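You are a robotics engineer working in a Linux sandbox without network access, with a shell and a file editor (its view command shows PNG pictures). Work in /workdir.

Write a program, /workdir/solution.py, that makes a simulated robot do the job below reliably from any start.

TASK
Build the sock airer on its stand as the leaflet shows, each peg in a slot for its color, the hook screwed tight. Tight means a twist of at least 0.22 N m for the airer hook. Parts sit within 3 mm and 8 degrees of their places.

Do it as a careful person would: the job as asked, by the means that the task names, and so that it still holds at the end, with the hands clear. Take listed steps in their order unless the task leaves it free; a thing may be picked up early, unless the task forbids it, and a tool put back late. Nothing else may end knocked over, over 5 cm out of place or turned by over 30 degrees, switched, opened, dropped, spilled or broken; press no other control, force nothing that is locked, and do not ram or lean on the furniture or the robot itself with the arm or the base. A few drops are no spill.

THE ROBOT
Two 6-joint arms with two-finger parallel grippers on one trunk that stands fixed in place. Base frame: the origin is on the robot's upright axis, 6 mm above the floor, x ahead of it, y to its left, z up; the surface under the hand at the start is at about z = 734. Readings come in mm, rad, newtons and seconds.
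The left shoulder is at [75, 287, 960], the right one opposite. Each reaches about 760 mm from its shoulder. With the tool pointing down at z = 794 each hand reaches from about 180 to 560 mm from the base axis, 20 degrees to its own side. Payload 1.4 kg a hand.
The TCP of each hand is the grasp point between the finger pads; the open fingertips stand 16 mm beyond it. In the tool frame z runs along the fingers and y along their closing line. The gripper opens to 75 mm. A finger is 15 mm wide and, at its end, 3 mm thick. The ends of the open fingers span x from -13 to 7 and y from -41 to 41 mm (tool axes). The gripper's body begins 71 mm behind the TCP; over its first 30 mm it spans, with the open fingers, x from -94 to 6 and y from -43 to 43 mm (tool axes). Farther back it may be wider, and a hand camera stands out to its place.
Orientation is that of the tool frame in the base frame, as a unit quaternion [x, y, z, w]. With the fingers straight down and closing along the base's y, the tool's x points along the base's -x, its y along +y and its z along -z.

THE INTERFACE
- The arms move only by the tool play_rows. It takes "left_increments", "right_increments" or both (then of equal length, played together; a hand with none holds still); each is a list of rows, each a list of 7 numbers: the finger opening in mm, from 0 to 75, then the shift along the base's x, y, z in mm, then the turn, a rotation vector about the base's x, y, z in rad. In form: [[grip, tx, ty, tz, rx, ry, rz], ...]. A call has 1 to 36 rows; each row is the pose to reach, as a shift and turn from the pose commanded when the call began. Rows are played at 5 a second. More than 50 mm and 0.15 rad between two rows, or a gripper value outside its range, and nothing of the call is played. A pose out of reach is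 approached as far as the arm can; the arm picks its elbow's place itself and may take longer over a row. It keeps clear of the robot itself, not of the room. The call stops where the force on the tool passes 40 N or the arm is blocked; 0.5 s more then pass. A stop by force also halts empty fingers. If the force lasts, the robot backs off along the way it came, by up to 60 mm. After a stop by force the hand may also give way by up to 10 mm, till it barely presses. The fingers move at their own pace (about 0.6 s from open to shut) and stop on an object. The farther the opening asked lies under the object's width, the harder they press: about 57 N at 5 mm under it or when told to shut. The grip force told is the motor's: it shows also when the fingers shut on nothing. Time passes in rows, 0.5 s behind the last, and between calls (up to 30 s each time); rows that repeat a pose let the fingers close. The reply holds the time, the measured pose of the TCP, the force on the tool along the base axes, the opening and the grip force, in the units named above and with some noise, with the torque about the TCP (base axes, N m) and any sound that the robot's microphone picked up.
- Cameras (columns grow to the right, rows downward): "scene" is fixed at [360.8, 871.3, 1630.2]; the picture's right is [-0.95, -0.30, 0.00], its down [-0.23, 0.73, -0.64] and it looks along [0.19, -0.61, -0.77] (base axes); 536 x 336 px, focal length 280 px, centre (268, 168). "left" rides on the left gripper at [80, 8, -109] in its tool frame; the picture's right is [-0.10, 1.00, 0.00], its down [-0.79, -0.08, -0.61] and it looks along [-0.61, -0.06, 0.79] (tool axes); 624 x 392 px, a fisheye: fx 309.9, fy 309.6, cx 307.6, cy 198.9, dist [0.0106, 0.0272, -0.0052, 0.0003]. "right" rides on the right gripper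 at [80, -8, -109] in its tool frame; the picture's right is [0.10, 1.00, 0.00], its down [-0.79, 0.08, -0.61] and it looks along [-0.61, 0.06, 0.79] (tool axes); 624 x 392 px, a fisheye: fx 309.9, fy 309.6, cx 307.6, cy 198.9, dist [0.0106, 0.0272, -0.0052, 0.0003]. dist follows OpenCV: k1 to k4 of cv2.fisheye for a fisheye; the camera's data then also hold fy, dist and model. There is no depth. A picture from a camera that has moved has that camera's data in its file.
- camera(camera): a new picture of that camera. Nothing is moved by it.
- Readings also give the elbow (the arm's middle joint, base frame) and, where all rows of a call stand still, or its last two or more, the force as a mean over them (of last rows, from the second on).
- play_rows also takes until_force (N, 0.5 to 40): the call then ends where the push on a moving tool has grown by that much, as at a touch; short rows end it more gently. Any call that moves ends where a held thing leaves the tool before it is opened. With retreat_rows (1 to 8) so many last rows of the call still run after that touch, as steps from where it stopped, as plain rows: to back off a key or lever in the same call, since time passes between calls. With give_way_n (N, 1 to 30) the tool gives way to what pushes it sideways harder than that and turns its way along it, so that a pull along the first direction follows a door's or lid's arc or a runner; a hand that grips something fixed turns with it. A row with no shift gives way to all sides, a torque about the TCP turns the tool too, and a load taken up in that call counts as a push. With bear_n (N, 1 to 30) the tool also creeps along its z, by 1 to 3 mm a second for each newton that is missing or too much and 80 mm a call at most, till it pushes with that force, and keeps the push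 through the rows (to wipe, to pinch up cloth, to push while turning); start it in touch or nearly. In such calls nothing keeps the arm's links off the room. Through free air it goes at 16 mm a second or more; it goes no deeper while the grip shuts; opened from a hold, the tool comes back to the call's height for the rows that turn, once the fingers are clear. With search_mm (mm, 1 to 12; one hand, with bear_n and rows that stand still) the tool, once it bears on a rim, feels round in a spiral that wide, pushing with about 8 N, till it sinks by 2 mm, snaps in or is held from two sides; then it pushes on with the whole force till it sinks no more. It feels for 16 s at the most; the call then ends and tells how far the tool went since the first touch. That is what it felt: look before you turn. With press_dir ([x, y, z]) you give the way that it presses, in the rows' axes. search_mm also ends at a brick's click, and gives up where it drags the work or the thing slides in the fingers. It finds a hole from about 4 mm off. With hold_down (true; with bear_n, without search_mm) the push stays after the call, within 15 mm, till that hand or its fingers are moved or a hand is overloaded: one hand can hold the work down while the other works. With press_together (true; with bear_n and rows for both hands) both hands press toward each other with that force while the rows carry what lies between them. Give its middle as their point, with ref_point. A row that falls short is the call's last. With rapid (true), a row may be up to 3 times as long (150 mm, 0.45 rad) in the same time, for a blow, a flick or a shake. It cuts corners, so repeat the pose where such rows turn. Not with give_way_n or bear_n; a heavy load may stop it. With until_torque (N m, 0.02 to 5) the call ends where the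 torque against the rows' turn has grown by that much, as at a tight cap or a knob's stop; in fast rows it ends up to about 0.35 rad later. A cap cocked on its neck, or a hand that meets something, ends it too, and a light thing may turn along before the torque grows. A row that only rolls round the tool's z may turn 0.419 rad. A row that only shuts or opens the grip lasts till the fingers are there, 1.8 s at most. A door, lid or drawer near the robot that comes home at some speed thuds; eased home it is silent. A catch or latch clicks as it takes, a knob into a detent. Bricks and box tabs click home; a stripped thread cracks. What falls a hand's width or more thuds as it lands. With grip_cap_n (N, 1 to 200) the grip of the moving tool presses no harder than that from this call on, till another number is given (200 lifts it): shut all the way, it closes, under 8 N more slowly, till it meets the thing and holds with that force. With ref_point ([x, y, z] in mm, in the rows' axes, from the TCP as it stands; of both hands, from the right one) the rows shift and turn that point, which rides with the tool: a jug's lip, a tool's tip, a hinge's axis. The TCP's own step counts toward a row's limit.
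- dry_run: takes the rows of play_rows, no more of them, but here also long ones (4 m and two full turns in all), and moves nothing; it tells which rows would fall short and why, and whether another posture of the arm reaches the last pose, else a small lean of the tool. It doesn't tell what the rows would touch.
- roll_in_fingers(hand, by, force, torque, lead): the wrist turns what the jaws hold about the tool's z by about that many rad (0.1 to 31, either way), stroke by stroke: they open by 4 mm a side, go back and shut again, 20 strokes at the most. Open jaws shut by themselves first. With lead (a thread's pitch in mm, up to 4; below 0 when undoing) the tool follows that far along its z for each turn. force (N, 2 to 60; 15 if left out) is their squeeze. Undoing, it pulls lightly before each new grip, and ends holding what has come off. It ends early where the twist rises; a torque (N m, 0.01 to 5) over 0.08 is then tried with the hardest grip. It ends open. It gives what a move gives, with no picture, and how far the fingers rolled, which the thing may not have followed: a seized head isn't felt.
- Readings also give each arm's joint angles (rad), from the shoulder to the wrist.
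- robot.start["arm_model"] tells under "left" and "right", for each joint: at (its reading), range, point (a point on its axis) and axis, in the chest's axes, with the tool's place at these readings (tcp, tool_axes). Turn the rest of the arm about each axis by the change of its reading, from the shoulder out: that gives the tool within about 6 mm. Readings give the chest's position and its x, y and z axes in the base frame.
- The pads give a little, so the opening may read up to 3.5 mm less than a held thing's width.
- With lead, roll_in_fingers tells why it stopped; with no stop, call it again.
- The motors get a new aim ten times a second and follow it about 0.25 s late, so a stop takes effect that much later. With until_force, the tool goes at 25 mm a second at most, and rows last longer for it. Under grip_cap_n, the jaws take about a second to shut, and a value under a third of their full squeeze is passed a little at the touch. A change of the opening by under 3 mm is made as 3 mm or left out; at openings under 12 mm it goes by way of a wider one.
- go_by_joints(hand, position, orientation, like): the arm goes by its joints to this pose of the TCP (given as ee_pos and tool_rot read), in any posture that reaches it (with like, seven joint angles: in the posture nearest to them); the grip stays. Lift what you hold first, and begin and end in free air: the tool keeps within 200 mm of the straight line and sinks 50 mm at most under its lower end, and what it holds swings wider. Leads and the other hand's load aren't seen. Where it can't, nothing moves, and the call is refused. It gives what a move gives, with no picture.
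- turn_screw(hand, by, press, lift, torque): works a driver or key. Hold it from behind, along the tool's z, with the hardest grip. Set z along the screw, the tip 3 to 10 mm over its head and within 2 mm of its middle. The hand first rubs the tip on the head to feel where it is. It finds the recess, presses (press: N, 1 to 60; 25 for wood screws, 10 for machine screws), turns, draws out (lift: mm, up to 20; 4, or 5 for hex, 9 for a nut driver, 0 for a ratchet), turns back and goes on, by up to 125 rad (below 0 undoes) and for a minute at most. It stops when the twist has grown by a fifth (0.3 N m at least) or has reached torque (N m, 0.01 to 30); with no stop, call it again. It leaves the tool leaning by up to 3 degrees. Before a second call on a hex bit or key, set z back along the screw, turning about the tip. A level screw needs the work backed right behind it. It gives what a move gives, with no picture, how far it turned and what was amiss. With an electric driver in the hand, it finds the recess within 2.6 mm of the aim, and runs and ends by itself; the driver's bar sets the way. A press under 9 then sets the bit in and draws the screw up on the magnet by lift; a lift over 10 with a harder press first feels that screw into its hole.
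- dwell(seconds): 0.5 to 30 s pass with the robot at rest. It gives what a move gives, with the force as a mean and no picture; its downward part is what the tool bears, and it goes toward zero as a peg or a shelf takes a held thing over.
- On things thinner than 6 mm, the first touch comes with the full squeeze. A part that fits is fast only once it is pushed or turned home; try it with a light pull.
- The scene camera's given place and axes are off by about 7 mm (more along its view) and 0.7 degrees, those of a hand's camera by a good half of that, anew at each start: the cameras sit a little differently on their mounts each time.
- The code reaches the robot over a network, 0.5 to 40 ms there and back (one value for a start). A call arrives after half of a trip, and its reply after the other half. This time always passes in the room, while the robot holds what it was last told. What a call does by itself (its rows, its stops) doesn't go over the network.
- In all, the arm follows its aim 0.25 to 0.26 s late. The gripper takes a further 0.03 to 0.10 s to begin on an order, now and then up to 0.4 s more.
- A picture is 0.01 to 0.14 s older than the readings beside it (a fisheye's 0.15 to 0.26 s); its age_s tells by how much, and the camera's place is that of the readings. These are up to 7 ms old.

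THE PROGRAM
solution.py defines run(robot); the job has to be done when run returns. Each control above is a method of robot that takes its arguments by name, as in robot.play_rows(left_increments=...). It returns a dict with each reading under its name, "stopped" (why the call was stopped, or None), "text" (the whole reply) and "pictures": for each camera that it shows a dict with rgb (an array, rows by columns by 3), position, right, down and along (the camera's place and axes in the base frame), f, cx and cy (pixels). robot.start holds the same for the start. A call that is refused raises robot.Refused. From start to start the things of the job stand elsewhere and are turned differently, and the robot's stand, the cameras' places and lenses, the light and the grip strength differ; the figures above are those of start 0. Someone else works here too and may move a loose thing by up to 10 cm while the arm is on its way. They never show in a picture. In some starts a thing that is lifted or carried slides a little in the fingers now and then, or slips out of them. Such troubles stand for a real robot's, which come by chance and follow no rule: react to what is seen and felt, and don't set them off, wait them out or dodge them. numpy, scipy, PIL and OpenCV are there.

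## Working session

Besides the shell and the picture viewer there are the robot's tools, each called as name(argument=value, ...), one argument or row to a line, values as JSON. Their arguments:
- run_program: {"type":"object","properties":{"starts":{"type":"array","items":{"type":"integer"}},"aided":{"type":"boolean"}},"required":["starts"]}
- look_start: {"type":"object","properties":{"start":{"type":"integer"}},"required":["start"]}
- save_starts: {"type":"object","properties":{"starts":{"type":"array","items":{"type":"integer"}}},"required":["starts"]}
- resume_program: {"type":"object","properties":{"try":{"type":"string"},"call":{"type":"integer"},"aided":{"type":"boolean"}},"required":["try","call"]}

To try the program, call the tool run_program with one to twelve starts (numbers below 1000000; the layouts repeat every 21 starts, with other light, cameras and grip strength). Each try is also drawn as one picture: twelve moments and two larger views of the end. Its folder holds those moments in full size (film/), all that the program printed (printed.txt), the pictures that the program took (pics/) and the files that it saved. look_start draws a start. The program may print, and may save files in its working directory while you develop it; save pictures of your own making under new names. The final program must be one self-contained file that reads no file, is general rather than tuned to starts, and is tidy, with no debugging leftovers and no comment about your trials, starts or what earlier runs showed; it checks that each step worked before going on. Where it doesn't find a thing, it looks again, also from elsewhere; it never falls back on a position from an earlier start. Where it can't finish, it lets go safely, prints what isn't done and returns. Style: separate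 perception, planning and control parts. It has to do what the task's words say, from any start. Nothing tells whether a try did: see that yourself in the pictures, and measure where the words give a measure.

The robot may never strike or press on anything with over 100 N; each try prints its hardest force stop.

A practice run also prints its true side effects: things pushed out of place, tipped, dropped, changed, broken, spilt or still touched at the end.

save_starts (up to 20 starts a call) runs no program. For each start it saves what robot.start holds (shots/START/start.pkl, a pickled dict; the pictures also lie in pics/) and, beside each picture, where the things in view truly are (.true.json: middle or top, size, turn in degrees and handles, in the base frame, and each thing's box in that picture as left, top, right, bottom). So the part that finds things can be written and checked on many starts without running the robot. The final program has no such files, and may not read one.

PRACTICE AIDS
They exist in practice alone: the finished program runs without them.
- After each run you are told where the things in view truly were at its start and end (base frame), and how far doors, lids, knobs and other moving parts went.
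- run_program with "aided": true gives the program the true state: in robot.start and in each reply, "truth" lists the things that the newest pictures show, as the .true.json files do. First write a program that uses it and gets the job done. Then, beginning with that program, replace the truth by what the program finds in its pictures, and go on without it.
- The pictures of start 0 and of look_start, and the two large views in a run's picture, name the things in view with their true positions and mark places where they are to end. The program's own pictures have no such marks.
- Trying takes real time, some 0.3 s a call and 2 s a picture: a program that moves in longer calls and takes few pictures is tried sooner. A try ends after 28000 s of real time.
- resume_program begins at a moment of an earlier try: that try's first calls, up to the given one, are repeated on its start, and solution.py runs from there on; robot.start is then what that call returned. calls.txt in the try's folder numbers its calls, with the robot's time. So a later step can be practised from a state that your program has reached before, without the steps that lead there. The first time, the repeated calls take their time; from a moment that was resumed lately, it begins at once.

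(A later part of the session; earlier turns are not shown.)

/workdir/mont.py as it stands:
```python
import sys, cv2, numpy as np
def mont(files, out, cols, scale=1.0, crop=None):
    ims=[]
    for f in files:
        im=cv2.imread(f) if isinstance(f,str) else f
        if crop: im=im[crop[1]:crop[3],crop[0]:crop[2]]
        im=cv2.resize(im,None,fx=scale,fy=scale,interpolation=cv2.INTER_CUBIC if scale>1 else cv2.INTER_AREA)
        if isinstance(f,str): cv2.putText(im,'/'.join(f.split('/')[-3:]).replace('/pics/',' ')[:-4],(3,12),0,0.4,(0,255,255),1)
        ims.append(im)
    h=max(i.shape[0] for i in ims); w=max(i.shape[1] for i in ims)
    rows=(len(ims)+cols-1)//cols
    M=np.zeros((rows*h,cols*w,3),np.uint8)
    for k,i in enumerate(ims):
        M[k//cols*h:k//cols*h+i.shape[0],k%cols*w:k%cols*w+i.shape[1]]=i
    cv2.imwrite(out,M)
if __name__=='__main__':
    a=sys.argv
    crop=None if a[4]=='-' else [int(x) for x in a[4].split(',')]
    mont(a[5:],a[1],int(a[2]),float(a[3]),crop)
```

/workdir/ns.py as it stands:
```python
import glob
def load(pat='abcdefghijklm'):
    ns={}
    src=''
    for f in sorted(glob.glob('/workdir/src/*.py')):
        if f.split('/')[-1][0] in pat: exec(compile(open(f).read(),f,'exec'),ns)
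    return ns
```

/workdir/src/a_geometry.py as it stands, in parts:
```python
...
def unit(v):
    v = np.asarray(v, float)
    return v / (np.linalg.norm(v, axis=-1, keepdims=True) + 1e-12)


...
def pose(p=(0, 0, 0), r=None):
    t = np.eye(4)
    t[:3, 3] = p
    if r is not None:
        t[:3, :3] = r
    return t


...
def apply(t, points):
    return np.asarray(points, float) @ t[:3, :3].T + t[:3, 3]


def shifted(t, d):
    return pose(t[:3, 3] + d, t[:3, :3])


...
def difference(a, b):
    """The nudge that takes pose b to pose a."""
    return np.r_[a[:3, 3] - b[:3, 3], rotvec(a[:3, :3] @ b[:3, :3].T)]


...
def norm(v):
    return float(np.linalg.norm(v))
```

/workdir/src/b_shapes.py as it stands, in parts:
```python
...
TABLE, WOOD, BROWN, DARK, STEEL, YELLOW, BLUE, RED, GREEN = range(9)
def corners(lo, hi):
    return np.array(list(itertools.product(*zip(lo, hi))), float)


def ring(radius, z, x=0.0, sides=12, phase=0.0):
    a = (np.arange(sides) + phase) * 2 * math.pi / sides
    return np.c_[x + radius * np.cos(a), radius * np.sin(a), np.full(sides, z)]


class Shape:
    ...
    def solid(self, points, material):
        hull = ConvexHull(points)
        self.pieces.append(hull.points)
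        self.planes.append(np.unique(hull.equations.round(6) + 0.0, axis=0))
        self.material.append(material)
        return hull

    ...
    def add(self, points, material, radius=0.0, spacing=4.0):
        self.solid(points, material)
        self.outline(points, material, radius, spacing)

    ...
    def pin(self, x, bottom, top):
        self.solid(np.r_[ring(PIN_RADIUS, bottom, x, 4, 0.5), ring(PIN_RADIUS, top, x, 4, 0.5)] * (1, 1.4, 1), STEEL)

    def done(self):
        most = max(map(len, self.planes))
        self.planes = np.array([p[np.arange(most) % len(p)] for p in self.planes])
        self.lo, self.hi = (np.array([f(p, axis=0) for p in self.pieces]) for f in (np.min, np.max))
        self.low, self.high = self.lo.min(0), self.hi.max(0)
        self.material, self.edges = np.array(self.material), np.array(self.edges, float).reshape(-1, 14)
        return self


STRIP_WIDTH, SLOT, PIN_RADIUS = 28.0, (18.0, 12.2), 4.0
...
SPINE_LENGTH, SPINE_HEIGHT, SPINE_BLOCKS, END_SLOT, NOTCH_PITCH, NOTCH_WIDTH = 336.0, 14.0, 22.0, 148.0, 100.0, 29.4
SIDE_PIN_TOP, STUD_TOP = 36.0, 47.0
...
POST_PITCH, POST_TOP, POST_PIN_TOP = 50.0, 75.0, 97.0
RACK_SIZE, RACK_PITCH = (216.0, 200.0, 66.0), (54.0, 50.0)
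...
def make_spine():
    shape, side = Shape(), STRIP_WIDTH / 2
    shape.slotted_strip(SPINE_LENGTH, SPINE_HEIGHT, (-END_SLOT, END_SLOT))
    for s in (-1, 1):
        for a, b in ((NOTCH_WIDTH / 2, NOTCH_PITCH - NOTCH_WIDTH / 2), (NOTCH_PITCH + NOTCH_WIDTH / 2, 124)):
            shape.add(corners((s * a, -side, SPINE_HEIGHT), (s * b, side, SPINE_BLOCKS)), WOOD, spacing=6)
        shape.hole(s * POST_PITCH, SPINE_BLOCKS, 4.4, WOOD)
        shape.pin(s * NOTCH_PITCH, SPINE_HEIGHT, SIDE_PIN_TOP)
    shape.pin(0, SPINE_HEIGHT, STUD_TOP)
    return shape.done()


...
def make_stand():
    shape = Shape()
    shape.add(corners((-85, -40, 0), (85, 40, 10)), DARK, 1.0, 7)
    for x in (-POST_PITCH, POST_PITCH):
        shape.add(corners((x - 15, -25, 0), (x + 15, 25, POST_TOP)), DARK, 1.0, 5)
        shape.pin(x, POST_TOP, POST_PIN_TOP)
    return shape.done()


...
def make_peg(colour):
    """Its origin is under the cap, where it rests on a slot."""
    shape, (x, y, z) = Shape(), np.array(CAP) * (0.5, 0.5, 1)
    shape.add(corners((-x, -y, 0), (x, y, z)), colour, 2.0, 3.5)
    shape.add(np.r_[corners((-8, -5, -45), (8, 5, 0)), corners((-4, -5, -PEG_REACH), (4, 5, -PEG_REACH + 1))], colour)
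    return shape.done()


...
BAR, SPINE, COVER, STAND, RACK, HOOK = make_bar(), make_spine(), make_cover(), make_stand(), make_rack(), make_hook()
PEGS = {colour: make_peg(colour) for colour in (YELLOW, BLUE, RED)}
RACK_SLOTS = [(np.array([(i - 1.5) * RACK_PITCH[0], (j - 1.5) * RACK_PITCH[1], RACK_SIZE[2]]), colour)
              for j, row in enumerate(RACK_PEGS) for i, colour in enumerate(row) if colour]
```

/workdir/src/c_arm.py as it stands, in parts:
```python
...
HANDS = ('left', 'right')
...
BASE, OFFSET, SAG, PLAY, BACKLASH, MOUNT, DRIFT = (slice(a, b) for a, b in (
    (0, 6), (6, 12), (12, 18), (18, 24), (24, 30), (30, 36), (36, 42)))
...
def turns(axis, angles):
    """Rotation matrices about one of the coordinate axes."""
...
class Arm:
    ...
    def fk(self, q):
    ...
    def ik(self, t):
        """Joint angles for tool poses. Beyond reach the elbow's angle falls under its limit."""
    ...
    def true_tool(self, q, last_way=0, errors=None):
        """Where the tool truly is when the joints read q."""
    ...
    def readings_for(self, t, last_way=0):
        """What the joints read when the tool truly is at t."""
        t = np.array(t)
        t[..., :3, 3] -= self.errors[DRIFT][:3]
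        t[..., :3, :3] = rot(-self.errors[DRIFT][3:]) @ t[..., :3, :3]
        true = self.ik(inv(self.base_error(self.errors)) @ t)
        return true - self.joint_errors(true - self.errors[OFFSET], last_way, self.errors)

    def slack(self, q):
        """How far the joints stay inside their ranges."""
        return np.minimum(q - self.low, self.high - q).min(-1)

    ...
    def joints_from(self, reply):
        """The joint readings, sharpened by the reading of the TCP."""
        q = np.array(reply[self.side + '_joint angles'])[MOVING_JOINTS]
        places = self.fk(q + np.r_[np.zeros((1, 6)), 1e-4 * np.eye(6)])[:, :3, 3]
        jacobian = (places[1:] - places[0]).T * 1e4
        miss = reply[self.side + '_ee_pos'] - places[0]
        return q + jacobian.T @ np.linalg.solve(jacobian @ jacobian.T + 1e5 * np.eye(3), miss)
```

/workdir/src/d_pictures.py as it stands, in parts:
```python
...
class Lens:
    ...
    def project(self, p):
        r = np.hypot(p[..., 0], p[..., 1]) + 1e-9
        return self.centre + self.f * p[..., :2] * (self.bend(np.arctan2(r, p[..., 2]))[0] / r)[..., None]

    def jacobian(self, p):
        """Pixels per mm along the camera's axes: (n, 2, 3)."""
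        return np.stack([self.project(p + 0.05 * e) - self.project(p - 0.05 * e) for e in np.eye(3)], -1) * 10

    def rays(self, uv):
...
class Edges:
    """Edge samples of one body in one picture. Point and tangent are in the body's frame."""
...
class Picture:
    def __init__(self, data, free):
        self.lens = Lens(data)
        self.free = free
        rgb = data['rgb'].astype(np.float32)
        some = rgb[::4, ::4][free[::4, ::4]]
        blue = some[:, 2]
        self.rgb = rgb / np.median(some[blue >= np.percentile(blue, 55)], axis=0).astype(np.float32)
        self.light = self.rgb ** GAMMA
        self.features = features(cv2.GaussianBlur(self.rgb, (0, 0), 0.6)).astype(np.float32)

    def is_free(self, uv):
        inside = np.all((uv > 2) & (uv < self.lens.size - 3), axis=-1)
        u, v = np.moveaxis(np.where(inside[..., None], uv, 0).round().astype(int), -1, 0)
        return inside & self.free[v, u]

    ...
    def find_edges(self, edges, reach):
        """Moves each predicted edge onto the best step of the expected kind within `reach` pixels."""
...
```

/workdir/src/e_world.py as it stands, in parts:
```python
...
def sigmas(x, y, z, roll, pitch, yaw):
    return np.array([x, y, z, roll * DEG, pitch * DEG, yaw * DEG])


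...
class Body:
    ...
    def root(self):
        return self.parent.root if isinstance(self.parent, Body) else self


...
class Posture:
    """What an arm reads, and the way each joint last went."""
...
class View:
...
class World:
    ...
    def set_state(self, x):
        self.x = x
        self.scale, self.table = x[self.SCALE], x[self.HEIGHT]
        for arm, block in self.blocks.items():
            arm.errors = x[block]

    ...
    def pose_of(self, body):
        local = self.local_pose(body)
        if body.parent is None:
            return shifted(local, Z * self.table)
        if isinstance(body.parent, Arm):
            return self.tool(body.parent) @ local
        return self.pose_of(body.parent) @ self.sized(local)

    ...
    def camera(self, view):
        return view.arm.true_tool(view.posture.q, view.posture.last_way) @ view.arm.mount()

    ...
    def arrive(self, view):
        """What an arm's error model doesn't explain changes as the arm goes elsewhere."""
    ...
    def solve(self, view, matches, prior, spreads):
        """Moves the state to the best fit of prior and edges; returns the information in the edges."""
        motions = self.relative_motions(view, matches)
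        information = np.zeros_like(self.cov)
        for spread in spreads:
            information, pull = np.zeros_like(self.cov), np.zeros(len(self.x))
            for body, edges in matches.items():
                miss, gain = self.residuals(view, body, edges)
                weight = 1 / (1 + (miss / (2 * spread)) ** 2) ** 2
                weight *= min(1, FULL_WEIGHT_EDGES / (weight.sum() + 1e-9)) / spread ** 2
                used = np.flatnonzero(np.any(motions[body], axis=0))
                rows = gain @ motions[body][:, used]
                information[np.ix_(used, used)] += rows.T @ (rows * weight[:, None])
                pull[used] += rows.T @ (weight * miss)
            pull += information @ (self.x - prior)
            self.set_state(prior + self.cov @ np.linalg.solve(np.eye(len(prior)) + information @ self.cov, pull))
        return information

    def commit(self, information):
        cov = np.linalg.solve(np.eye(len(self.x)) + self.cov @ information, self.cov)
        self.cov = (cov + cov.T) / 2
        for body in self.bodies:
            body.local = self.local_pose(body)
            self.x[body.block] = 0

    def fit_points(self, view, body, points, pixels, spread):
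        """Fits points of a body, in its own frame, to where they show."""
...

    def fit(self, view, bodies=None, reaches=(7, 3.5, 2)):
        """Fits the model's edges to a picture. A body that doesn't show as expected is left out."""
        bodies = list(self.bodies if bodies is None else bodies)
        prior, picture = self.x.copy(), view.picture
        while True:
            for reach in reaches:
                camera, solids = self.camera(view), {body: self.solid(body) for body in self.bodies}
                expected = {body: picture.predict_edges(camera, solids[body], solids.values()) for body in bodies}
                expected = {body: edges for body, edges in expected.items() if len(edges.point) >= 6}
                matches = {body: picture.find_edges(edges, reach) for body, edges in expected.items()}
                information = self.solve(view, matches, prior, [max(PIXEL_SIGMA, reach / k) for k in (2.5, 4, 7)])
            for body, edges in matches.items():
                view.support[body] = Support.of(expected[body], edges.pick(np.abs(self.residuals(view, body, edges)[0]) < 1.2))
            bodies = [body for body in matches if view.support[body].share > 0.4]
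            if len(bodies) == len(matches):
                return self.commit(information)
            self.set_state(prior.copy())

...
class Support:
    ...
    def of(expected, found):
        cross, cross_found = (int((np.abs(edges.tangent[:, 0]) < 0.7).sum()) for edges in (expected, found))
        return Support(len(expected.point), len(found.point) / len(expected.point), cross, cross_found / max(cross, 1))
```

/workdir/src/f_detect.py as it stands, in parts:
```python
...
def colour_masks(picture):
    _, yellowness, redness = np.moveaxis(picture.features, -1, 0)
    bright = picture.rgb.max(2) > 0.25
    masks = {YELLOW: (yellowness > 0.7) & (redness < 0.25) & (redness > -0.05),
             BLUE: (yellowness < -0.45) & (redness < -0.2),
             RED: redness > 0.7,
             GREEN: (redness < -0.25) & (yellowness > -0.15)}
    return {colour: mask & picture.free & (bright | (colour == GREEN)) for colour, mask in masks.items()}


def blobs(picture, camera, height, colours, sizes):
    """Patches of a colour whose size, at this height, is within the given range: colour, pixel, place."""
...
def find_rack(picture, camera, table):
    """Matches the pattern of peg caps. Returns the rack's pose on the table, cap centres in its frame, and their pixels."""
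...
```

```bash
cd /workdir && python3 - <<'EOF'
s=open('src/c_arm.py').read()
s+='''

# The gripper in the tool frame. A finger's outline as the camera sees it: x, y beyond the pad, z.
FINGER_OUTLINE = np.array([(-84, 3.5, -66), (-33, 0.7, -18), (-6, 0, 14), (5.5, 0, 15.3), (6.8, 2.4, 13.5),
                           (7.3, 6.6, -14), (7, 22, -50), (7, 25.5, -66)])
FULL_GAP = 75.0


def finger_outline(side, gap, steps=6):
    along = np.linspace(0, len(FINGER_OUTLINE) - 1, steps * (len(FINGER_OUTLINE) - 1) + 1)
    points = np.stack([np.interp(along, range(len(FINGER_OUTLINE)), column) for column in FINGER_OUTLINE.T], 1)
    return (points + Y * gap / 2) * (1, side, 1)


def gripper_balls(gap):
    """Balls (x, y, z, radius) that stand for the gripper's fingers, body and camera."""
    balls = []
    for z in (15.5, 11, 6, 0, -7, -14, -24, -36, -50, -64):
        front, back = np.interp(z, (-66, -18, 15.5), (-84, -33, -5.5)), np.interp(z, (11, 15.5), (7, 5.5))
        thickness = np.interp(z, (-66, -50, -14, 15.5), (25, 22, 6.6, 3))
        for x in np.linspace(front, back, 2 + int((back - front) / max(6, (16 - z) / 5))):
            balls += [(x, side * (gap / 2 + y), z, 0) for side in (-1, 1) for y in (0, thickness)]
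    balls += [(x, y, -82, 13) for x in (-83, -57, -31, -5) for y in (-36, -12, 12, 36)]
    balls += [(-44, 0, -122, 48), (-44, 0, -170, 42), (20, 0, -122, 16), (50, 0, -122, 16), (86, 0, -117, 27)]
    return np.array(balls)
'''
open('src/c_arm.py','w').write(s)

s=open('src/d_pictures.py').read()
s=s.replace('''    def __init__(self, data, free):
        self.lens = Lens(data)
        self.free = free
        rgb = data['rgb'].astype(np.float32)
        some = rgb[::4, ::4][free[::4, ::4]]
        blue = some[:, 2]
        self.rgb = rgb / np.median(some[blue >= np.percentile(blue, 55)], axis=0).astype(np.float32)
''','''    def __init__(self, data, mount, gap):
        self.lens = Lens(data)
        rgb = data['rgb'].astype(np.float32)
        self.mask_gripper(mount, gap)
        some = rgb[::4, ::4][self.free[::4, ::4]]
        paleness = some.min(1)
        low, high = np.percentile(paleness, (65, 95))
        self.rgb = rgb / np.median(some[(paleness >= low) & (paleness <= high)], axis=0).astype(np.float32)
''')
s=s.replace('''    def is_free(self, uv):''','''    def mask_gripper(self, mount, gap, margin=2):
        width, height = self.lens.size
        hidden = np.zeros((height, width), np.uint8)
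        rail = self.lens.project(apply(inv(mount), np.linspace((8, -64, -59), (8, 64, -59), 12)))
        outlines = [self.lens.project(apply(inv(mount), finger_outline(side, gap))) for side in (-1, 1)]
        for outline in outlines + [np.r_[rail, [(rail[-1, 0], height), (rail[0, 0], height)]]]:
            cv2.fillPoly(hidden, [outline.round().astype(np.int32)], 1)
        v, u = np.mgrid[:height, :width]
        in_lens = np.hypot(u - self.lens.centre[0], v - self.lens.centre[1]) < 1.12 * self.lens.f[0]
        self.free = in_lens & (cv2.dilate(hidden, np.ones((2 * margin + 1,) * 2, np.uint8)) == 0)

    def is_free(self, uv):''')
open('src/d_pictures.py','w').write(s)

s=open('src/e_world.py').read()
s=s.replace('''    def fit(self, view, bodies=None''','''    def fit_fingers(self, view):
        """Finds how the camera sits on the gripper from the outline of the open fingers."""
        picture, arm, prior = view.picture, view.arm, self.x.copy()
        outlines = [finger_outline(side, view.posture.gap)[4:-11] for side in (-1, 1)]
        points = np.concatenate([(outline[1:] + outline[:-1]) / 2 for outline in outlines])
        steps = np.concatenate([side * np.diff(outline, axis=0) for side, outline in zip((-1, 1), outlines)])
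        block = np.arange(len(prior))[self.blocks[arm]][MOUNT]
        picture.free = np.ones_like(picture.free)
        for reach in (20, 12, 6, 3, 2):
            mount = arm.mount()
            pixel = picture.lens.project(apply(inv(mount), points))
            along = unit(picture.lens.project(apply(inv(mount), points + 0.1 * steps)) - pixel)
            edges = picture.find_edges(Edges(points, steps, pixel, along[:, ::-1] * (1, -1), np.zeros(len(points)),
                                             np.tile((0.6, 0, 0), (len(points), 1))), reach)
            seen = apply(inv(mount), edges.point)
            miss = ((edges.pixel - picture.lens.project(seen)) * edges.normal).sum(1)
            gain = -np.einsum('ni,nij->nj', edges.normal, picture.lens.jacobian(seen)) @ mount[:3, :3].T
            rows = np.zeros((len(miss), len(prior)))
            rows[:, block] = np.c_[gain, np.cross(edges.point - mount[:3, 3], gain)]
            weight = 0.2 / (1 + (miss / (reach / 2)) ** 2) ** 2
            information = rows.T @ (rows * weight[:, None])
            self.move_to_best(prior, information, rows.T @ (weight * miss))
        self.commit(information)
        picture.mask_gripper(arm.mount(), view.posture.gap)

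    def fit(self, view, bodies=None''')
s=s.replace('''            pull += information @ (self.x - prior)
            self.set_state(prior + self.cov @ np.linalg.solve(np.eye(len(prior)) + information @ self.cov, pull))
        return information
''','''            self.move_to_best(prior, information, pull)
        return information

    def move_to_best(self, prior, information, pull):
        pull = pull + information @ (self.x - prior)
        self.set_state(prior + self.cov @ np.linalg.solve(np.eye(len(prior)) + information @ self.cov, pull))
''')
open('src/e_world.py','w').write(s)

s=open('src/b_shapes.py').read()
s=s.replace('''    def done(self):
''','''    def done(self, *bounds):
        """Bounds are the few boxes that the arms keep clear of."""
''').replace('''        self.material, self.edges = np.array(self.material), np''','''        self.bounds = np.array(bounds or [(self.low, self.high)], float)
        self.material, self.edges = np.array(self.material), np''')
s=s.replace('''    shape.pin(0, SPINE_HEIGHT, STUD_TOP)
    return shape.done()''','''    shape.pin(0, SPINE_HEIGHT, STUD_TOP)
    return shape.done(((-SPINE_LENGTH / 2, -side, 0), (SPINE_LENGTH / 2, side, SPINE_HEIGHT)),
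                      *[box for box, material in zip(shape.boxes(), shape.material) if box[0][2] == SPINE_HEIGHT])''').replace("box for box, material in zip(shape.boxes(), shape.material) if","box for box in shape.boxes() if")
s=s.replace('''        shape.pin(x, POST_TOP, POST_PIN_TOP)
    return shape.done()''','''        shape.pin(x, POST_TOP, POST_PIN_TOP)
    return shape.done(*shape.boxes())''').replace('''PEG_REACH + 1))], colour)
    return shape.done()''','''PEG_REACH + 1))], colour)
    return shape.done(*shape.boxes())''')
s=s.replace('''    def done(self, *bounds):''','''    def boxes(self):
        return [(piece.min(0), piece.max(0)) for piece in self.pieces]

    def done(self, *bounds):''').replace('''        self.lo, self.hi = (np.array([f(p, axis=0) for p in self.pieces]) for f in (np.min, np.max))
        self.low, self.high = self.lo.min(0), self.hi.max(0)
''','''        self.low, self.high = np.vstack(self.pieces).min(0), np.vstack(self.pieces).max(0)
''').replace("        self.solid(np.r_[ring(PIN_RADIUS, bottom, x, 4, 0.5), ring(PIN_RADIUS, top, x, 4, 0.5)] * (1, 1.4, 1), STEEL)","        self.solid(corners((x - PIN_RADIUS, -PIN_RADIUS, bottom), (x + PIN_RADIUS, PIN_RADIUS, top)), STEEL)")
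s=s.replace('''def ring(radius, z, x=0.0, sides=12, phase=0.0):
    a = (np.arange(sides) + phase) * 2 * math.pi / sides
    return np.c_[x + radius * np.cos(a), radius * np.sin(a), np.full(sides, z)]''','''def ring(radius, z, sides=12):
    a = np.arange(sides) * 2 * math.pi / sides
    return np.c_[radius * np.cos(a), radius * np.sin(a), np.full(sides, z)]''')
open('src/b_shapes.py','w').write(s)
EOF
cat > src/g_space.py <<'EOF'
# =============================================================================
# Planning 1: free space, ways through it, and places to look from.
# =============================================================================

TRUNK = pose((-20, 0, 700)), np.array([150.0, 400.0, 230.0])
FAR = 60.0


def poses(positions, rotations):
    t = np.tile(np.eye(4), np.broadcast_shapes(np.shape(positions)[:-1], np.shape(rotations)[:-2]) + (1, 1))
    t[..., :3, 3], t[..., :3, :3] = positions, rotations
    return t


def grid(*axes):
    return np.array(list(itertools.product(*axes)), float).T


def shape_balls(shape, scale):
    """Points along the edges of a shape's bounds, as balls."""
    points = []
    for lo, hi in shape.bounds:
        longest = np.argmax(hi - lo)
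        points += itertools.product(*(np.linspace(lo[k], hi[k], 2 + int((hi[k] - lo[k]) / 14) * (k == longest)) for k in range(3)))
    return np.c_[np.array(points) * scale, np.zeros(len(points))]


def carried(balls, t):
    return np.c_[apply(t, balls[:, :3]), balls[:, 3]]


class Space:
    """The table and boxes on it. Solids are (shape, pose, scale)."""

    def __init__(self, floor, solids, boxes=()):
        boxes = [TRUNK, *boxes] + [(t @ pose(scale * (lo + hi) / 2), scale * (hi - lo) / 2)
                                   for shape, t, scale in solids for lo, hi in shape.bounds]
        self.floor = floor
        self.frames, self.halves = np.array([inv(t) for t, _ in boxes]), np.array([half for _, half in boxes])

    def box_distances(self, points, near=slice(None)):
        frames = self.frames[near]
        local = (points @ frames[:, :3, :3].reshape(-1, 3).T).reshape(len(points), -1, 3) + frames[:, :3, 3]
        beyond = np.abs(local) - self.halves[near]
        return np.sqrt((np.maximum(beyond, 0) ** 2).sum(2)) + np.minimum(beyond.max(2), 0)

    def clearance(self, t, balls, floor=True):
        """The least distance of balls that ride with each pose from anything, up to FAR."""
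        middle = (balls[:, :3].min(0) + balls[:, :3].max(0)) / 2
        size = (np.linalg.norm(balls[:, :3] - middle, axis=1) + balls[:, 3]).max()
        result = []
        for one in np.reshape(t, (-1, 4, 4)):
            points = apply(one, balls[:, :3])
            lowest = (points[:, 2] - balls[:, 3]).min()
            least = min(FAR, lowest - self.floor if floor else FAR)
            near = self.box_distances(apply(one, middle[None]))[0] < size + FAR
            if near.any():
                least = min(least, (self.box_distances(points, near).min(1) - balls[:, 3]).min())
            result.append(least)
        return np.reshape(result, np.shape(t)[:-2])


def joint_line(arm, waypoints, length=32.0, turn=0.11):
    """Postures along straight lines in joint space, in steps of at most this length and turn; without the first."""
    path = []
    for a, b in zip(waypoints[:-1], waypoints[1:]):
        t = arm.fk(np.linspace(a, b, 9))
        spin = np.arccos(np.clip((np.einsum('nij,nij->n', t[1:, :3, :3], t[:-1, :3, :3]) - 1) / 2, -1, 1))
        steps = 8 * max(np.linalg.norm(np.diff(t[:, :3, 3], axis=0), axis=1).max() / length, spin.max() / turn)
        path.append(np.linspace(a, b, max(1, math.ceil(steps)) + 1)[1:])
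    return np.concatenate(path)


def find_way(arm, start, goal, space, balls):
    """Waypoints from one posture to another that keep clear, by raising the arm as far as needed."""
    ends = space.clearance(arm.true_tool(np.array([start, goal])), balls)
    places = arm.fk(np.array([start, goal]))[:, :3, 3]

    def raised(q, height, back):
        t = arm.fk(q)
        inward = unit((arm.foot - t[:3, 3]) * (1, 1, 0))
        for extra in range(0, 130, 10):
            via = arm.ik(shifted(t, Z * height + inward * (back + extra)))
            if via[2] > min(q[2], 0.55):
                break
        return np.clip(via, arm.low + 0.03, arm.high - 0.03)

    best = (-np.inf, None)
    for top, back in ((None, 0), (25, 0), (60, 0), (100, 20), (150, 40), (100, 110), (210, 60)):
        waypoints = [start, goal]
        if top is not None:
            waypoints[1:1] = [raised(q, places[:, 2].max() + top - place[2], back) for q, place in zip((start, goal), places)]
        path = joint_line(arm, waypoints, 16, 0.08)
        away = np.linalg.norm(arm.fk(path)[:, None, :3, 3] - places, axis=2)
        needed = np.minimum(24, (np.minimum(ends, 24) - 4 + 0.2 * away).min(1))
        spare = (space.clearance(arm.true_tool(path), balls) - needed).min()
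        if spare > best[0]:
            best = spare, waypoints
        if spare >= 0:
            break
    return best[1] if best[0] > -10 else None


def posture_at(arm, azimuth, radius, height, pitch, roll=0.0):
    """The posture with the tool leaning outward at this place; azimuth is toward the arm's own side."""
    heading = rot(Z * arm.sign * azimuth)
    t = pose(arm.foot + heading @ (radius, 0, height), heading @ rot(-Y * pitch) @ rot(Z * roll) @ DOWN)
    return arm.ik(t)


def viewpoints(arm, lens, point, distance, roll=None):
    """Postures that show a point ahead of the fingers, the steepest and nearest first."""
    rolls = np.arange(-105, 106, 35) * DEG if roll is None else [roll]
    pitch, lean, spin, away = grid(np.arange(-10, 56, 8) * DEG, np.arange(-24, 25, 12) * DEG, rolls, distance * np.array([1, 1.15, 1.35, 1.6, 2]))
    heading = math.atan2(*(point - arm.foot)[1::-1])
    r = turns(2, heading) @ turns(1, -pitch) @ turns(0, lean) @ turns(2, spin) @ DOWN
    mount = arm.mount()
    sight = r @ (mount[:3, :3] @ lens.rays(lens.centre - (0, 0.36 * lens.f[1])))
    q = arm.readings_for(poses(point - sight * away[:, None] - r @ mount[:3, 3], r))
    cost = away / distance + 2.5 * (1 + sight[:, 2]) + 0.15 * np.abs(spin) + 0.3 * np.abs(lean)
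    return q[[k for k in np.argsort(cost) if arm.slack(q[k]) > 0.1 and q[k, 2] > 0.6]]
EOF
cat > src/j_control.py <<'EOF'
# =============================================================================
# Control: one hand's moves, on soft joints with friction.
# =============================================================================

MOST_ROWS = 36


class Trouble(Exception):
    """A step that didn't work out."""


class Hand:
    def __init__(self, robot, world, side):
        self.robot, self.world, self.side, self.arm = robot, world, side, world.arms[side]
        self.reply, self.grip, self.held = robot.start, FULL_GAP, None
        self.aim = self.arm.joints_from(robot.start)
        world.postures[self.arm] = Posture(self.aim, np.zeros(6), robot.start[side + '_finger_gap'])
        data = robot.start['pictures'][side]
        axes = Rotation.from_matrix(np.array([data['right'], data['down'], data['along']]).T).as_matrix()
        self.arm.camera_mount = inv(self.arm.fk(self.aim)) @ pose(data['position'], axes)
        self.lens = Lens(data)

    @property
    def q(self):
        return self.world.postures[self.arm].q

    @property
    def gap(self):
        return self.world.postures[self.arm].gap

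    @property
    def tool(self):
        return self.world.tool(self.arm)

    def look(self):
        data = self.robot.camera(camera=self.side)['pictures'][self.side]
        return View(self.arm, self.world.postures[self.arm], Picture(data, self.arm.mount(), self.gap))

    def play(self, aims, **options):
        """Plays rows that command these postures. Returns why they were cut short, or None."""
        for first in range(0, len(aims), MOST_ROWS):
            part, here = aims[first:first + MOST_ROWS], self.arm.fk(self.aim)
            rows = [[float(self.grip), *difference(t, here).tolist()] for t in self.arm.fk(part)]
            self.reply = self.robot.play_rows(**{self.side + '_increments': rows}, **options)
            before, q = self.world.postures[self.arm], self.arm.joints_from(self.reply)
            last_way = before.last_way
            for step in (np.diff(part, axis=0) if np.abs(q - before.q).max() > 0.05 and len(part) > 1 else [q - before.q]):
                last_way = np.clip(last_way + step / 0.0015, -1, 1)
            self.world.postures[self.arm] = Posture(q, last_way, self.reply[self.side + '_finger_gap'])
            trouble = self.reply['stopped'] or ('short' if 'out of reach' in self.reply['text'] else None)
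            self.aim = q if trouble else part[-1]
            if trouble:
                return trouble
        return None

    def travel(self, waypoints):
        path = joint_line(self.arm, [self.aim, *waypoints[1:]])
        return self.play(np.r_[path[:-1], np.linspace(path[-2] if len(path) > 1 else self.aim, path[-1], 6)[[3, 5]]])

    def set_grip(self, gap):
        self.grip = float(np.clip(gap, 0, FULL_GAP))
        return self.play(np.array([self.aim] * 2))
EOF
cat > src/l_job.py <<'EOF'
# =============================================================================
# The job.
# =============================================================================

TABLE_GUESS = 734.0
UNSEEN_HEIGHT = 115.0
ON_TABLE = sigmas(8, 8, 0.15, 0.2, 0.05, 3)
IN_SLOT = sigmas(0.6, 0.6, 0.15, 0.8, 0.8, 1.5)


class Scout:
    """Moves the cameras about and keeps the world's model up to date."""

    def __init__(self, robot):
        self.world = World(robot.start, TABLE_GUESS)
        self.hands = [Hand(robot, self.world, side) for side in HANDS]
        self.rack, self.stand, self.pegs = None, None, []
        self.parked = set()

    def space(self, without=()):
        world = self.world
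        floor = world.table + (0 if self.stand else UNSEEN_HEIGHT)
        return Space(floor, [world.solid(body) for body in world.bodies if body not in without and not isinstance(body.root.parent, Arm)])

    def balls(self, hand):
        return gripper_balls(max(hand.gap, hand.grip))

    def go(self, hand, q):
        way = find_way(hand.arm, hand.q, q, self.space(), self.balls(hand))
        if way is None:
            raise Trouble('no free way')
        trouble = hand.travel(way)
        if trouble:
            raise Trouble(trouble)

    def use(self, hand):
        """Gets the other hand out of this one's way."""
        for other in self.hands:
            if other is not hand and other not in self.parked:
                self.go(other, posture_at(other.arm, 50 * DEG, 260, 1030, 5 * DEG))
                self.parked.add(other)
        self.parked.discard(hand)

    def look_from(self, hand, q):
        self.use(hand)
        self.go(hand, q)
        return hand.look()

    def look_at(self, hand, point, distance, roll=None):
        space, balls = self.space(), self.balls(hand)
        for q in viewpoints(hand.arm, hand.lens, point, distance, roll):
            if space.clearance(hand.arm.true_tool(q), balls) > 30:
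                return self.look_from(hand, q)
        return None

    def sight_rack(self, view):
        world = self.world
        found = find_rack(view.picture, world.camera(view), world.table)
        if found is None:
            return False
        place, caps, pixels = found
        if self.rack is None:
            self.rack = world.add('rack', RACK, None, place, sigmas(40, 40, 0.15, 0.05, 0.05, 10))
            self.pegs = [world.add('peg', PEGS[colour], self.rack, pose(slot), IN_SLOT) for slot, colour in RACK_SLOTS]
        world.arrive(view)
        world.fit_points(view, self.rack, caps, pixels, 2.0)
        world.fit(view)
        return True

    def calibrate(self):
        world, views = self.world, []
        for hand in self.hands:
            view = hand.look()
            world.fit_fingers(view)
            views.append(view)
        for view in views[::-1]:
            if self.rack is None:
                self.sight_rack(view)
        for azimuth, hand in itertools.product((-15, -45, 15, 45), self.hands[::-1]):
            if self.rack is None:
                self.sight_rack(self.look_from(hand, posture_at(hand.arm, azimuth * DEG, 320, 1030, 15 * DEG)))
        if self.rack is None:
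            raise Trouble('the peg rack is not in sight')
        for hand in self.hands[::-1]:
            for roll, distance in ((0, 320), (-80, 220), (-35, 340), (35, 210), (80, 300)):
                view = self.look_at(hand, apply(world.pose_of(self.rack), Z * RACK_SIZE[2]), distance, roll * DEG)
                if view:
                    ok = self.sight_rack(view)
                    print(hand.side, roll, ok, view.support.get(self.rack), round(world.scale, 3))
                    views.append(view)
        return views
EOF
cat > dev.py <<'EOF'
import glob,pickle,time,sys
def build(parts='abcdefghijklm'):
    return '\n\n'.join(open(f).read().rstrip()+'\n' for f in sorted(glob.glob('/workdir/src/*.py')) if f.split('/')[-1][0] in parts)
EOF
cat > solution.py <<'EOF'
import sys,time,pickle,os
os.environ['OMP_NUM_THREADS']='1'
sys.path.insert(0,'/workdir')
import ns
globals().update({k:v for k,v in ns.load().items() if not k.startswith('_')})
def run(robot):
    t0=time.time();LOG=[]
    def look(self):
        data=self.robot.camera(camera=self.side)['pictures'][self.side];p=self.world.postures[self.arm]
        LOG.append((self.side,p.q,p.last_way,p.gap,data))
        return View(self.arm,p,Picture(data,self.arm.mount(),self.gap))
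    Hand.look=look
    s=Scout(robot)
    try:
        s.calibrate();n=len(LOG)
        for hand in s.hands:
            az=(-45,-15,15,45,75,105) if hand.side=='left' else (35,5,-25,-55)
            for a in az: s.look_from(hand,posture_at(hand.arm,a*DEG,330,1040,10*DEG))
            az=(90,65,40,15,-10,-35) if hand.side=='left' else (-50,-25,0,25)
            for a in az: s.look_from(hand,posture_at(hand.arm,a*DEG,520,1010,25*DEG))
    finally:
        pickle.dump((robot.start,LOG),open('log.pkl','wb'));print(time.time()-t0,len(LOG))
EOF
```

```text
(no output)
```

run_program(
  starts=[1,3],
)

```text
start 1: the program ran to its end; ended at 95 s after 65 calls; force stops 0; side effects: none; picture: runs/008_start1/film.png
truly, at the start (base frame, mm): airer spine middle [566.0, 324.0, 755.0], turned -1.0 degrees; cross bar middle [481.0, 219.0, 737.0], turned 11.0 degrees; cross bar middle [559.0, 590.0, 737.0], turned -30.0 degrees; cross bar middle [596.0, 436.0, 737.0], turned 168.0 degrees; cover strip middle [585.0, -79.0, 736.0], turned 89.0 degrees; red hanging peg middle [451.0, -277.0, 774.0], turned -96.0 degrees; red hanging peg middle [359.0, -213.0, 774.0], turned -96.0 degrees; yellow hanging peg middle [316.0, -155.0, 774.0], turned -96.0 degrees; yellow hanging peg middle [304.0, -260.0, 774.0], turned -96.0 degrees; yellow hanging peg middle [347.0, -319.0, 774.0], turned -96.0 degrees; yellow hanging peg middle [414.0, -166.0, 774.0], turned -96.0 degrees; yellow hanging peg middle [402.0, -271.0, 774.0], turned -96.0 degrees; yellow hanging peg middle [445.0, -330.0, 774.0], turned -96.0 degrees; blue hanging peg middle [310.0, -207.0, 774.0], turned -96.0 degrees; blue hanging peg middle [298.0, -313.0, 774.0], turned -96.0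 degrees; blue hanging peg middle [365.0, -160.0, 774.0], turned -96.0 degrees
truly, at the end (base frame, mm): airer spine middle [566.0, 324.0, 755.0], turned -1.0 degrees; cross bar middle [481.0, 219.0, 737.0], turned 11.0 degrees; cross bar middle [559.0, 590.0, 737.0], turned -30.0 degrees; cross bar middle [596.0, 436.0, 737.0], turned 168.0 degrees; cover strip middle [585.0, -79.0, 736.0], turned 89.0 degrees; red hanging peg middle [451.0, -277.0, 774.0], turned -96.0 degrees; red hanging peg middle [359.0, -213.0, 774.0], turned -96.0 degrees; yellow hanging peg middle [316.0, -155.0, 774.0], turned -96.0 degrees; yellow hanging peg middle [304.0, -260.0, 774.0], turned -96.0 degrees; yellow hanging peg middle [347.0, -319.0, 774.0], turned -96.0 degrees; yellow hanging peg middle [414.0, -166.0, 774.0], turned -96.0 degrees; yellow hanging peg middle [402.0, -271.0, 774.0], turned -96.0 degrees; yellow hanging peg middle [445.0, -330.0, 774.0], turned -96.0 degrees; blue hanging peg middle [310.0, -207.0, 774.0], turned -96.0 degrees; blue hanging peg middle [298.0, -313.0, 774.0], turned -96.0 degrees; blue hanging peg middle [365.0, -160.0, 774.0], turned -96.0 degrees
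right 0 False None 0.996
right -80 False None 0.996
right -35 True Support(count=73, share=0.9726027397260274, cross_count=39, cross_share=1.0) 0.969
right 35 False None 0.969
right 80 False None 0.969
left 0 True Support(count=93, share=0.9139784946236559, cross_count=42, cross_share=1.0) 0.97
left -80 True Support(count=70, share=0.8, cross_count=39, cross_share=0.6410256410256411) 0.967
left -35 True Support(count=66, share=1.0, cross_count=23, cross_share=1.0) 0.974
left 35 True Support(count=79, share=0.4810126582278481, cross_count=55, cross_share=0.38181818181818183) 0.968
left 80 False None 0.968
70.79173064231873 32

start 3: the program ran to its end; ended at 96 s after 67 calls; force stops 0; side effects: none; picture: runs/008_start3/film.png
truly, at the start (base frame, mm): airer spine middle [178.0, 646.0, 766.0], turned -173.0 degrees; cross bar middle [42.0, 712.0, 749.0], turned 43.0 degrees; cross bar middle [-3.0, 787.0, 749.0], turned 50.0 degrees; cover strip middle [493.0, 300.0, 748.0], turned 125.0 degrees; red hanging peg middle [472.0, 239.0, 786.0], turned -48.0 degrees; red hanging peg middle [361.0, 211.0, 786.0], turned -48.0 degrees; yellow hanging peg middle [287.0, 218.0, 786.0], turned -48.0 degrees; yellow hanging peg middle [360.0, 137.0, 786.0], turned -48.0 degrees; yellow hanging peg middle [434.0, 131.0, 786.0], turned -48.0 degrees; yellow hanging peg middle [362.0, 286.0, 786.0], turned -48.0 degrees; yellow hanging peg middle [435.0, 205.0, 786.0], turned -48.0 degrees; yellow hanging peg middle [508.0, 199.0, 786.0], turned -48.0 degrees; blue hanging peg middle [324.0, 178.0, 786.0], turned -48.0 degrees; blue hanging peg middle [397.0, 97.0, 786.0], turned -48.0 degrees; blue hanging peg middle [324.0, 252.0, 786.0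], turned -48.0 degrees; blue hanging peg middle [397.0, 171.0, 786.0], turned -48.0 degrees
truly, at the end (base frame, mm): airer spine middle [178.0, 646.0, 766.0], turned -173.0 degrees; cross bar middle [42.0, 712.0, 749.0], turned 43.0 degrees; cross bar middle [-3.0, 787.0, 749.0], turned 50.0 degrees; cross bar middle [-97.0, 899.0, 749.0], turned 17.0 degrees; cover strip middle [493.0, 300.0, 748.0], turned 125.0 degrees; red hanging peg middle [472.0, 239.0, 786.0], turned -48.0 degrees; red hanging peg middle [361.0, 211.0, 786.0], turned -48.0 degrees; yellow hanging peg middle [287.0, 218.0, 786.0], turned -48.0 degrees; yellow hanging peg middle [360.0, 137.0, 786.0], turned -48.0 degrees; yellow hanging peg middle [434.0, 131.0, 786.0], turned -48.0 degrees; yellow hanging peg middle [362.0, 286.0, 786.0], turned -48.0 degrees; yellow hanging peg middle [435.0, 205.0, 786.0], turned -48.0 degrees; yellow hanging peg middle [508.0, 199.0, 786.0], turned -48.0 degrees; blue hanging peg middle [324.0, 178.0, 786.0], turned -48.0 degrees; blue hanging peg middle [397.0, 97.0, 786.0], turned -48.0 degrees; blue hanging peg middle [324.0, 252.0, 786.0], turned -48.0 degrees
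right 0 True Support(count=82, share=0.9878048780487805, cross_count=44, cross_share=1.0) 1.019
right -80 True Support(count=75, share=0.9333333333333333, cross_count=26, cross_share=0.9615384615384616) 1.002
right -35 True Support(count=89, share=0.9438202247191011, cross_count=45, cross_share=1.0) 0.999
right 35 True Support(count=73, share=0.7671232876712328, cross_count=30, cross_share=0.7333333333333333) 0.999
right 80 True Support(count=55, share=0.7818181818181819, cross_count=19, cross_share=1.0) 1.0
left 0 False None 1.0
left -80 True Support(count=56, share=0.7321428571428571, cross_count=31, cross_share=1.0) 0.999
left -35 True Support(count=67, share=0.7164179104477612, cross_count=25, cross_share=0.92) 0.999
left 35 True Support(count=53, share=0.8301886792452831, cross_count=27, cross_share=1.0) 1.0
left 80 False None 1.0
73.13939428329468 33
```

```bash
cd /workdir && cat > t8.py <<'EOF'
import ns,pickle,numpy as np,sys,cv2
N=ns.load();globals().update({k:v for k,v in N.items() if not k.startswith('_')})
from mont import mont
s,LOG=pickle.load(open(sys.argv[1]+'/log.pkl','rb'))
W=World(s,734.)
class R: start=s
H={h:Hand(R,W,h) for h in HANDS};ims=[]
for k,(h,q,way,gap,data) in enumerate(LOG[:12]):
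    A=H[h].arm;v=View(A,Posture(q,way,gap),Picture(data,A.mount(),gap))
    if k<2: W.fit_fingers(v);print(A.errors[MOUNT])
    im=data['rgb'][...,::-1].copy();im[~v.picture.free]=im[~v.picture.free]//2+np.uint8([60,0,60])
    for c,px,_ in blobs(v.picture,W.camera(v),807,PEGS,(12,32)): cv2.circle(im,tuple(px.round().astype(int)),3,{YELLOW:(0,0,0),BLUE:(255,255,255),RED:(0,255,0)}[c],-1)
    ims.append(im)
mont(ims,'v/a.png',3,.85)
EOF
python3 t8.py runs/008_start1
```

```text
[-2.41118146e+00 -1.39867360e+00  2.42795104e+00 -2.55545176e-03
  1.22258175e-04  3.70363748e-03]
[ 2.77795925e+00 -3.19139319e-01  1.13784873e+00  8.67848173e-04
  1.85136014e-03 -7.14412943e-04]
```

View /workdir/v/a.png

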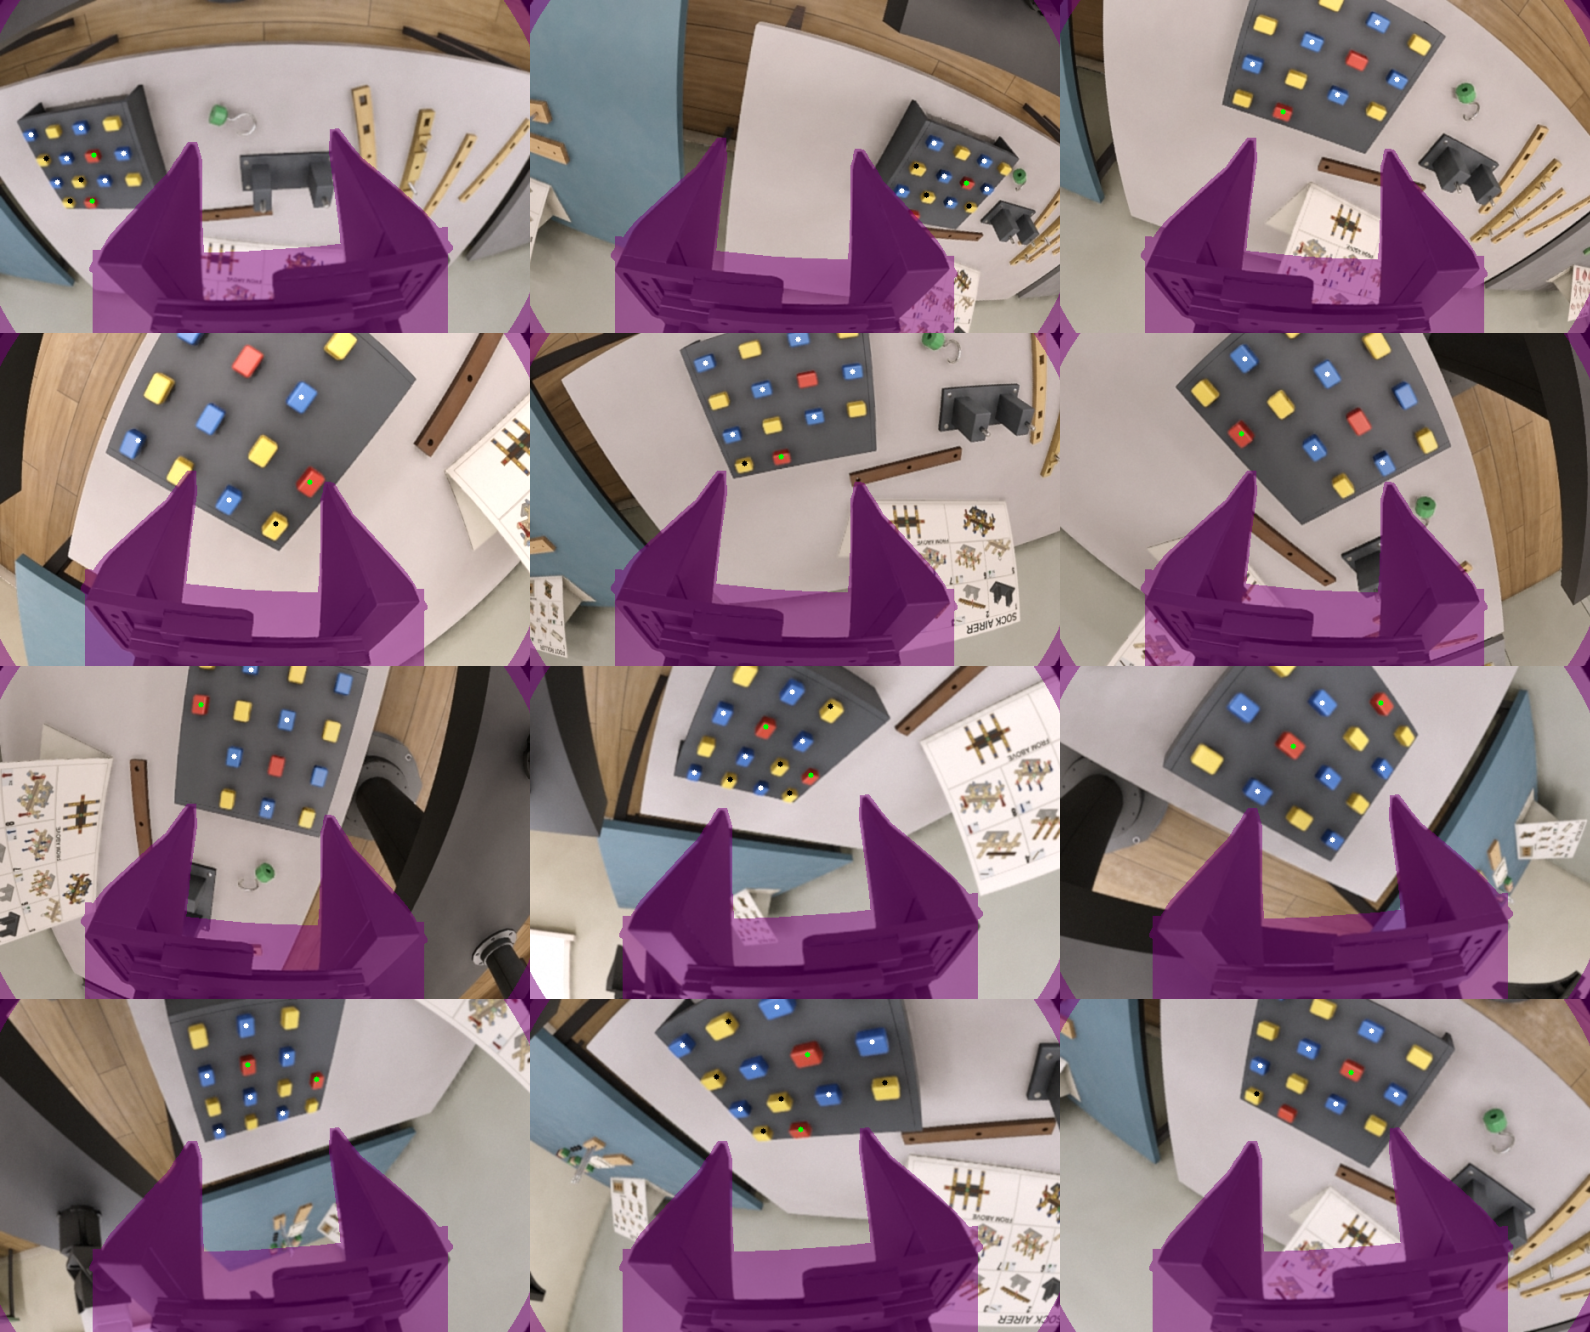

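```bash
cd /workdir && python3 - <<'EOF'
s=open('src/f_detect.py').read()
s=s.replace("(yellowness > 0.7) & (redness < 0.25) & (redness > -0.05)","(yellowness > 0.3) & (redness < 0.25) & (redness > -0.08)").replace("(yellowness < -0.45) & (redness < -0.2)","(yellowness < -0.27) & (redness < -0.12)").replace("RED: redness > 0.7","RED: redness > 0.42")
open('src/f_detect.py','w').write(s)
s=open('src/g_space.py').read()
s=s.replace("0.36 * lens.f[1]","0.27 * lens.f[1]")
open('src/g_space.py','w').write(s)
s=open('src/l_job.py').read()
s=s.replace("((0, 320), (-80, 220), (-35, 340), (35, 210), (80, 300))","((0, 330), (-80, 250), (-35, 360), (35, 240), (80, 310))").replace("                    print(hand.side, roll, ok, view.support.get(self.rack), round(world.scale, 3))\n","                    print(int(ok), end='')\n")
open('src/l_job.py','w').write(s)
EOF
```

```text
(no output)
```

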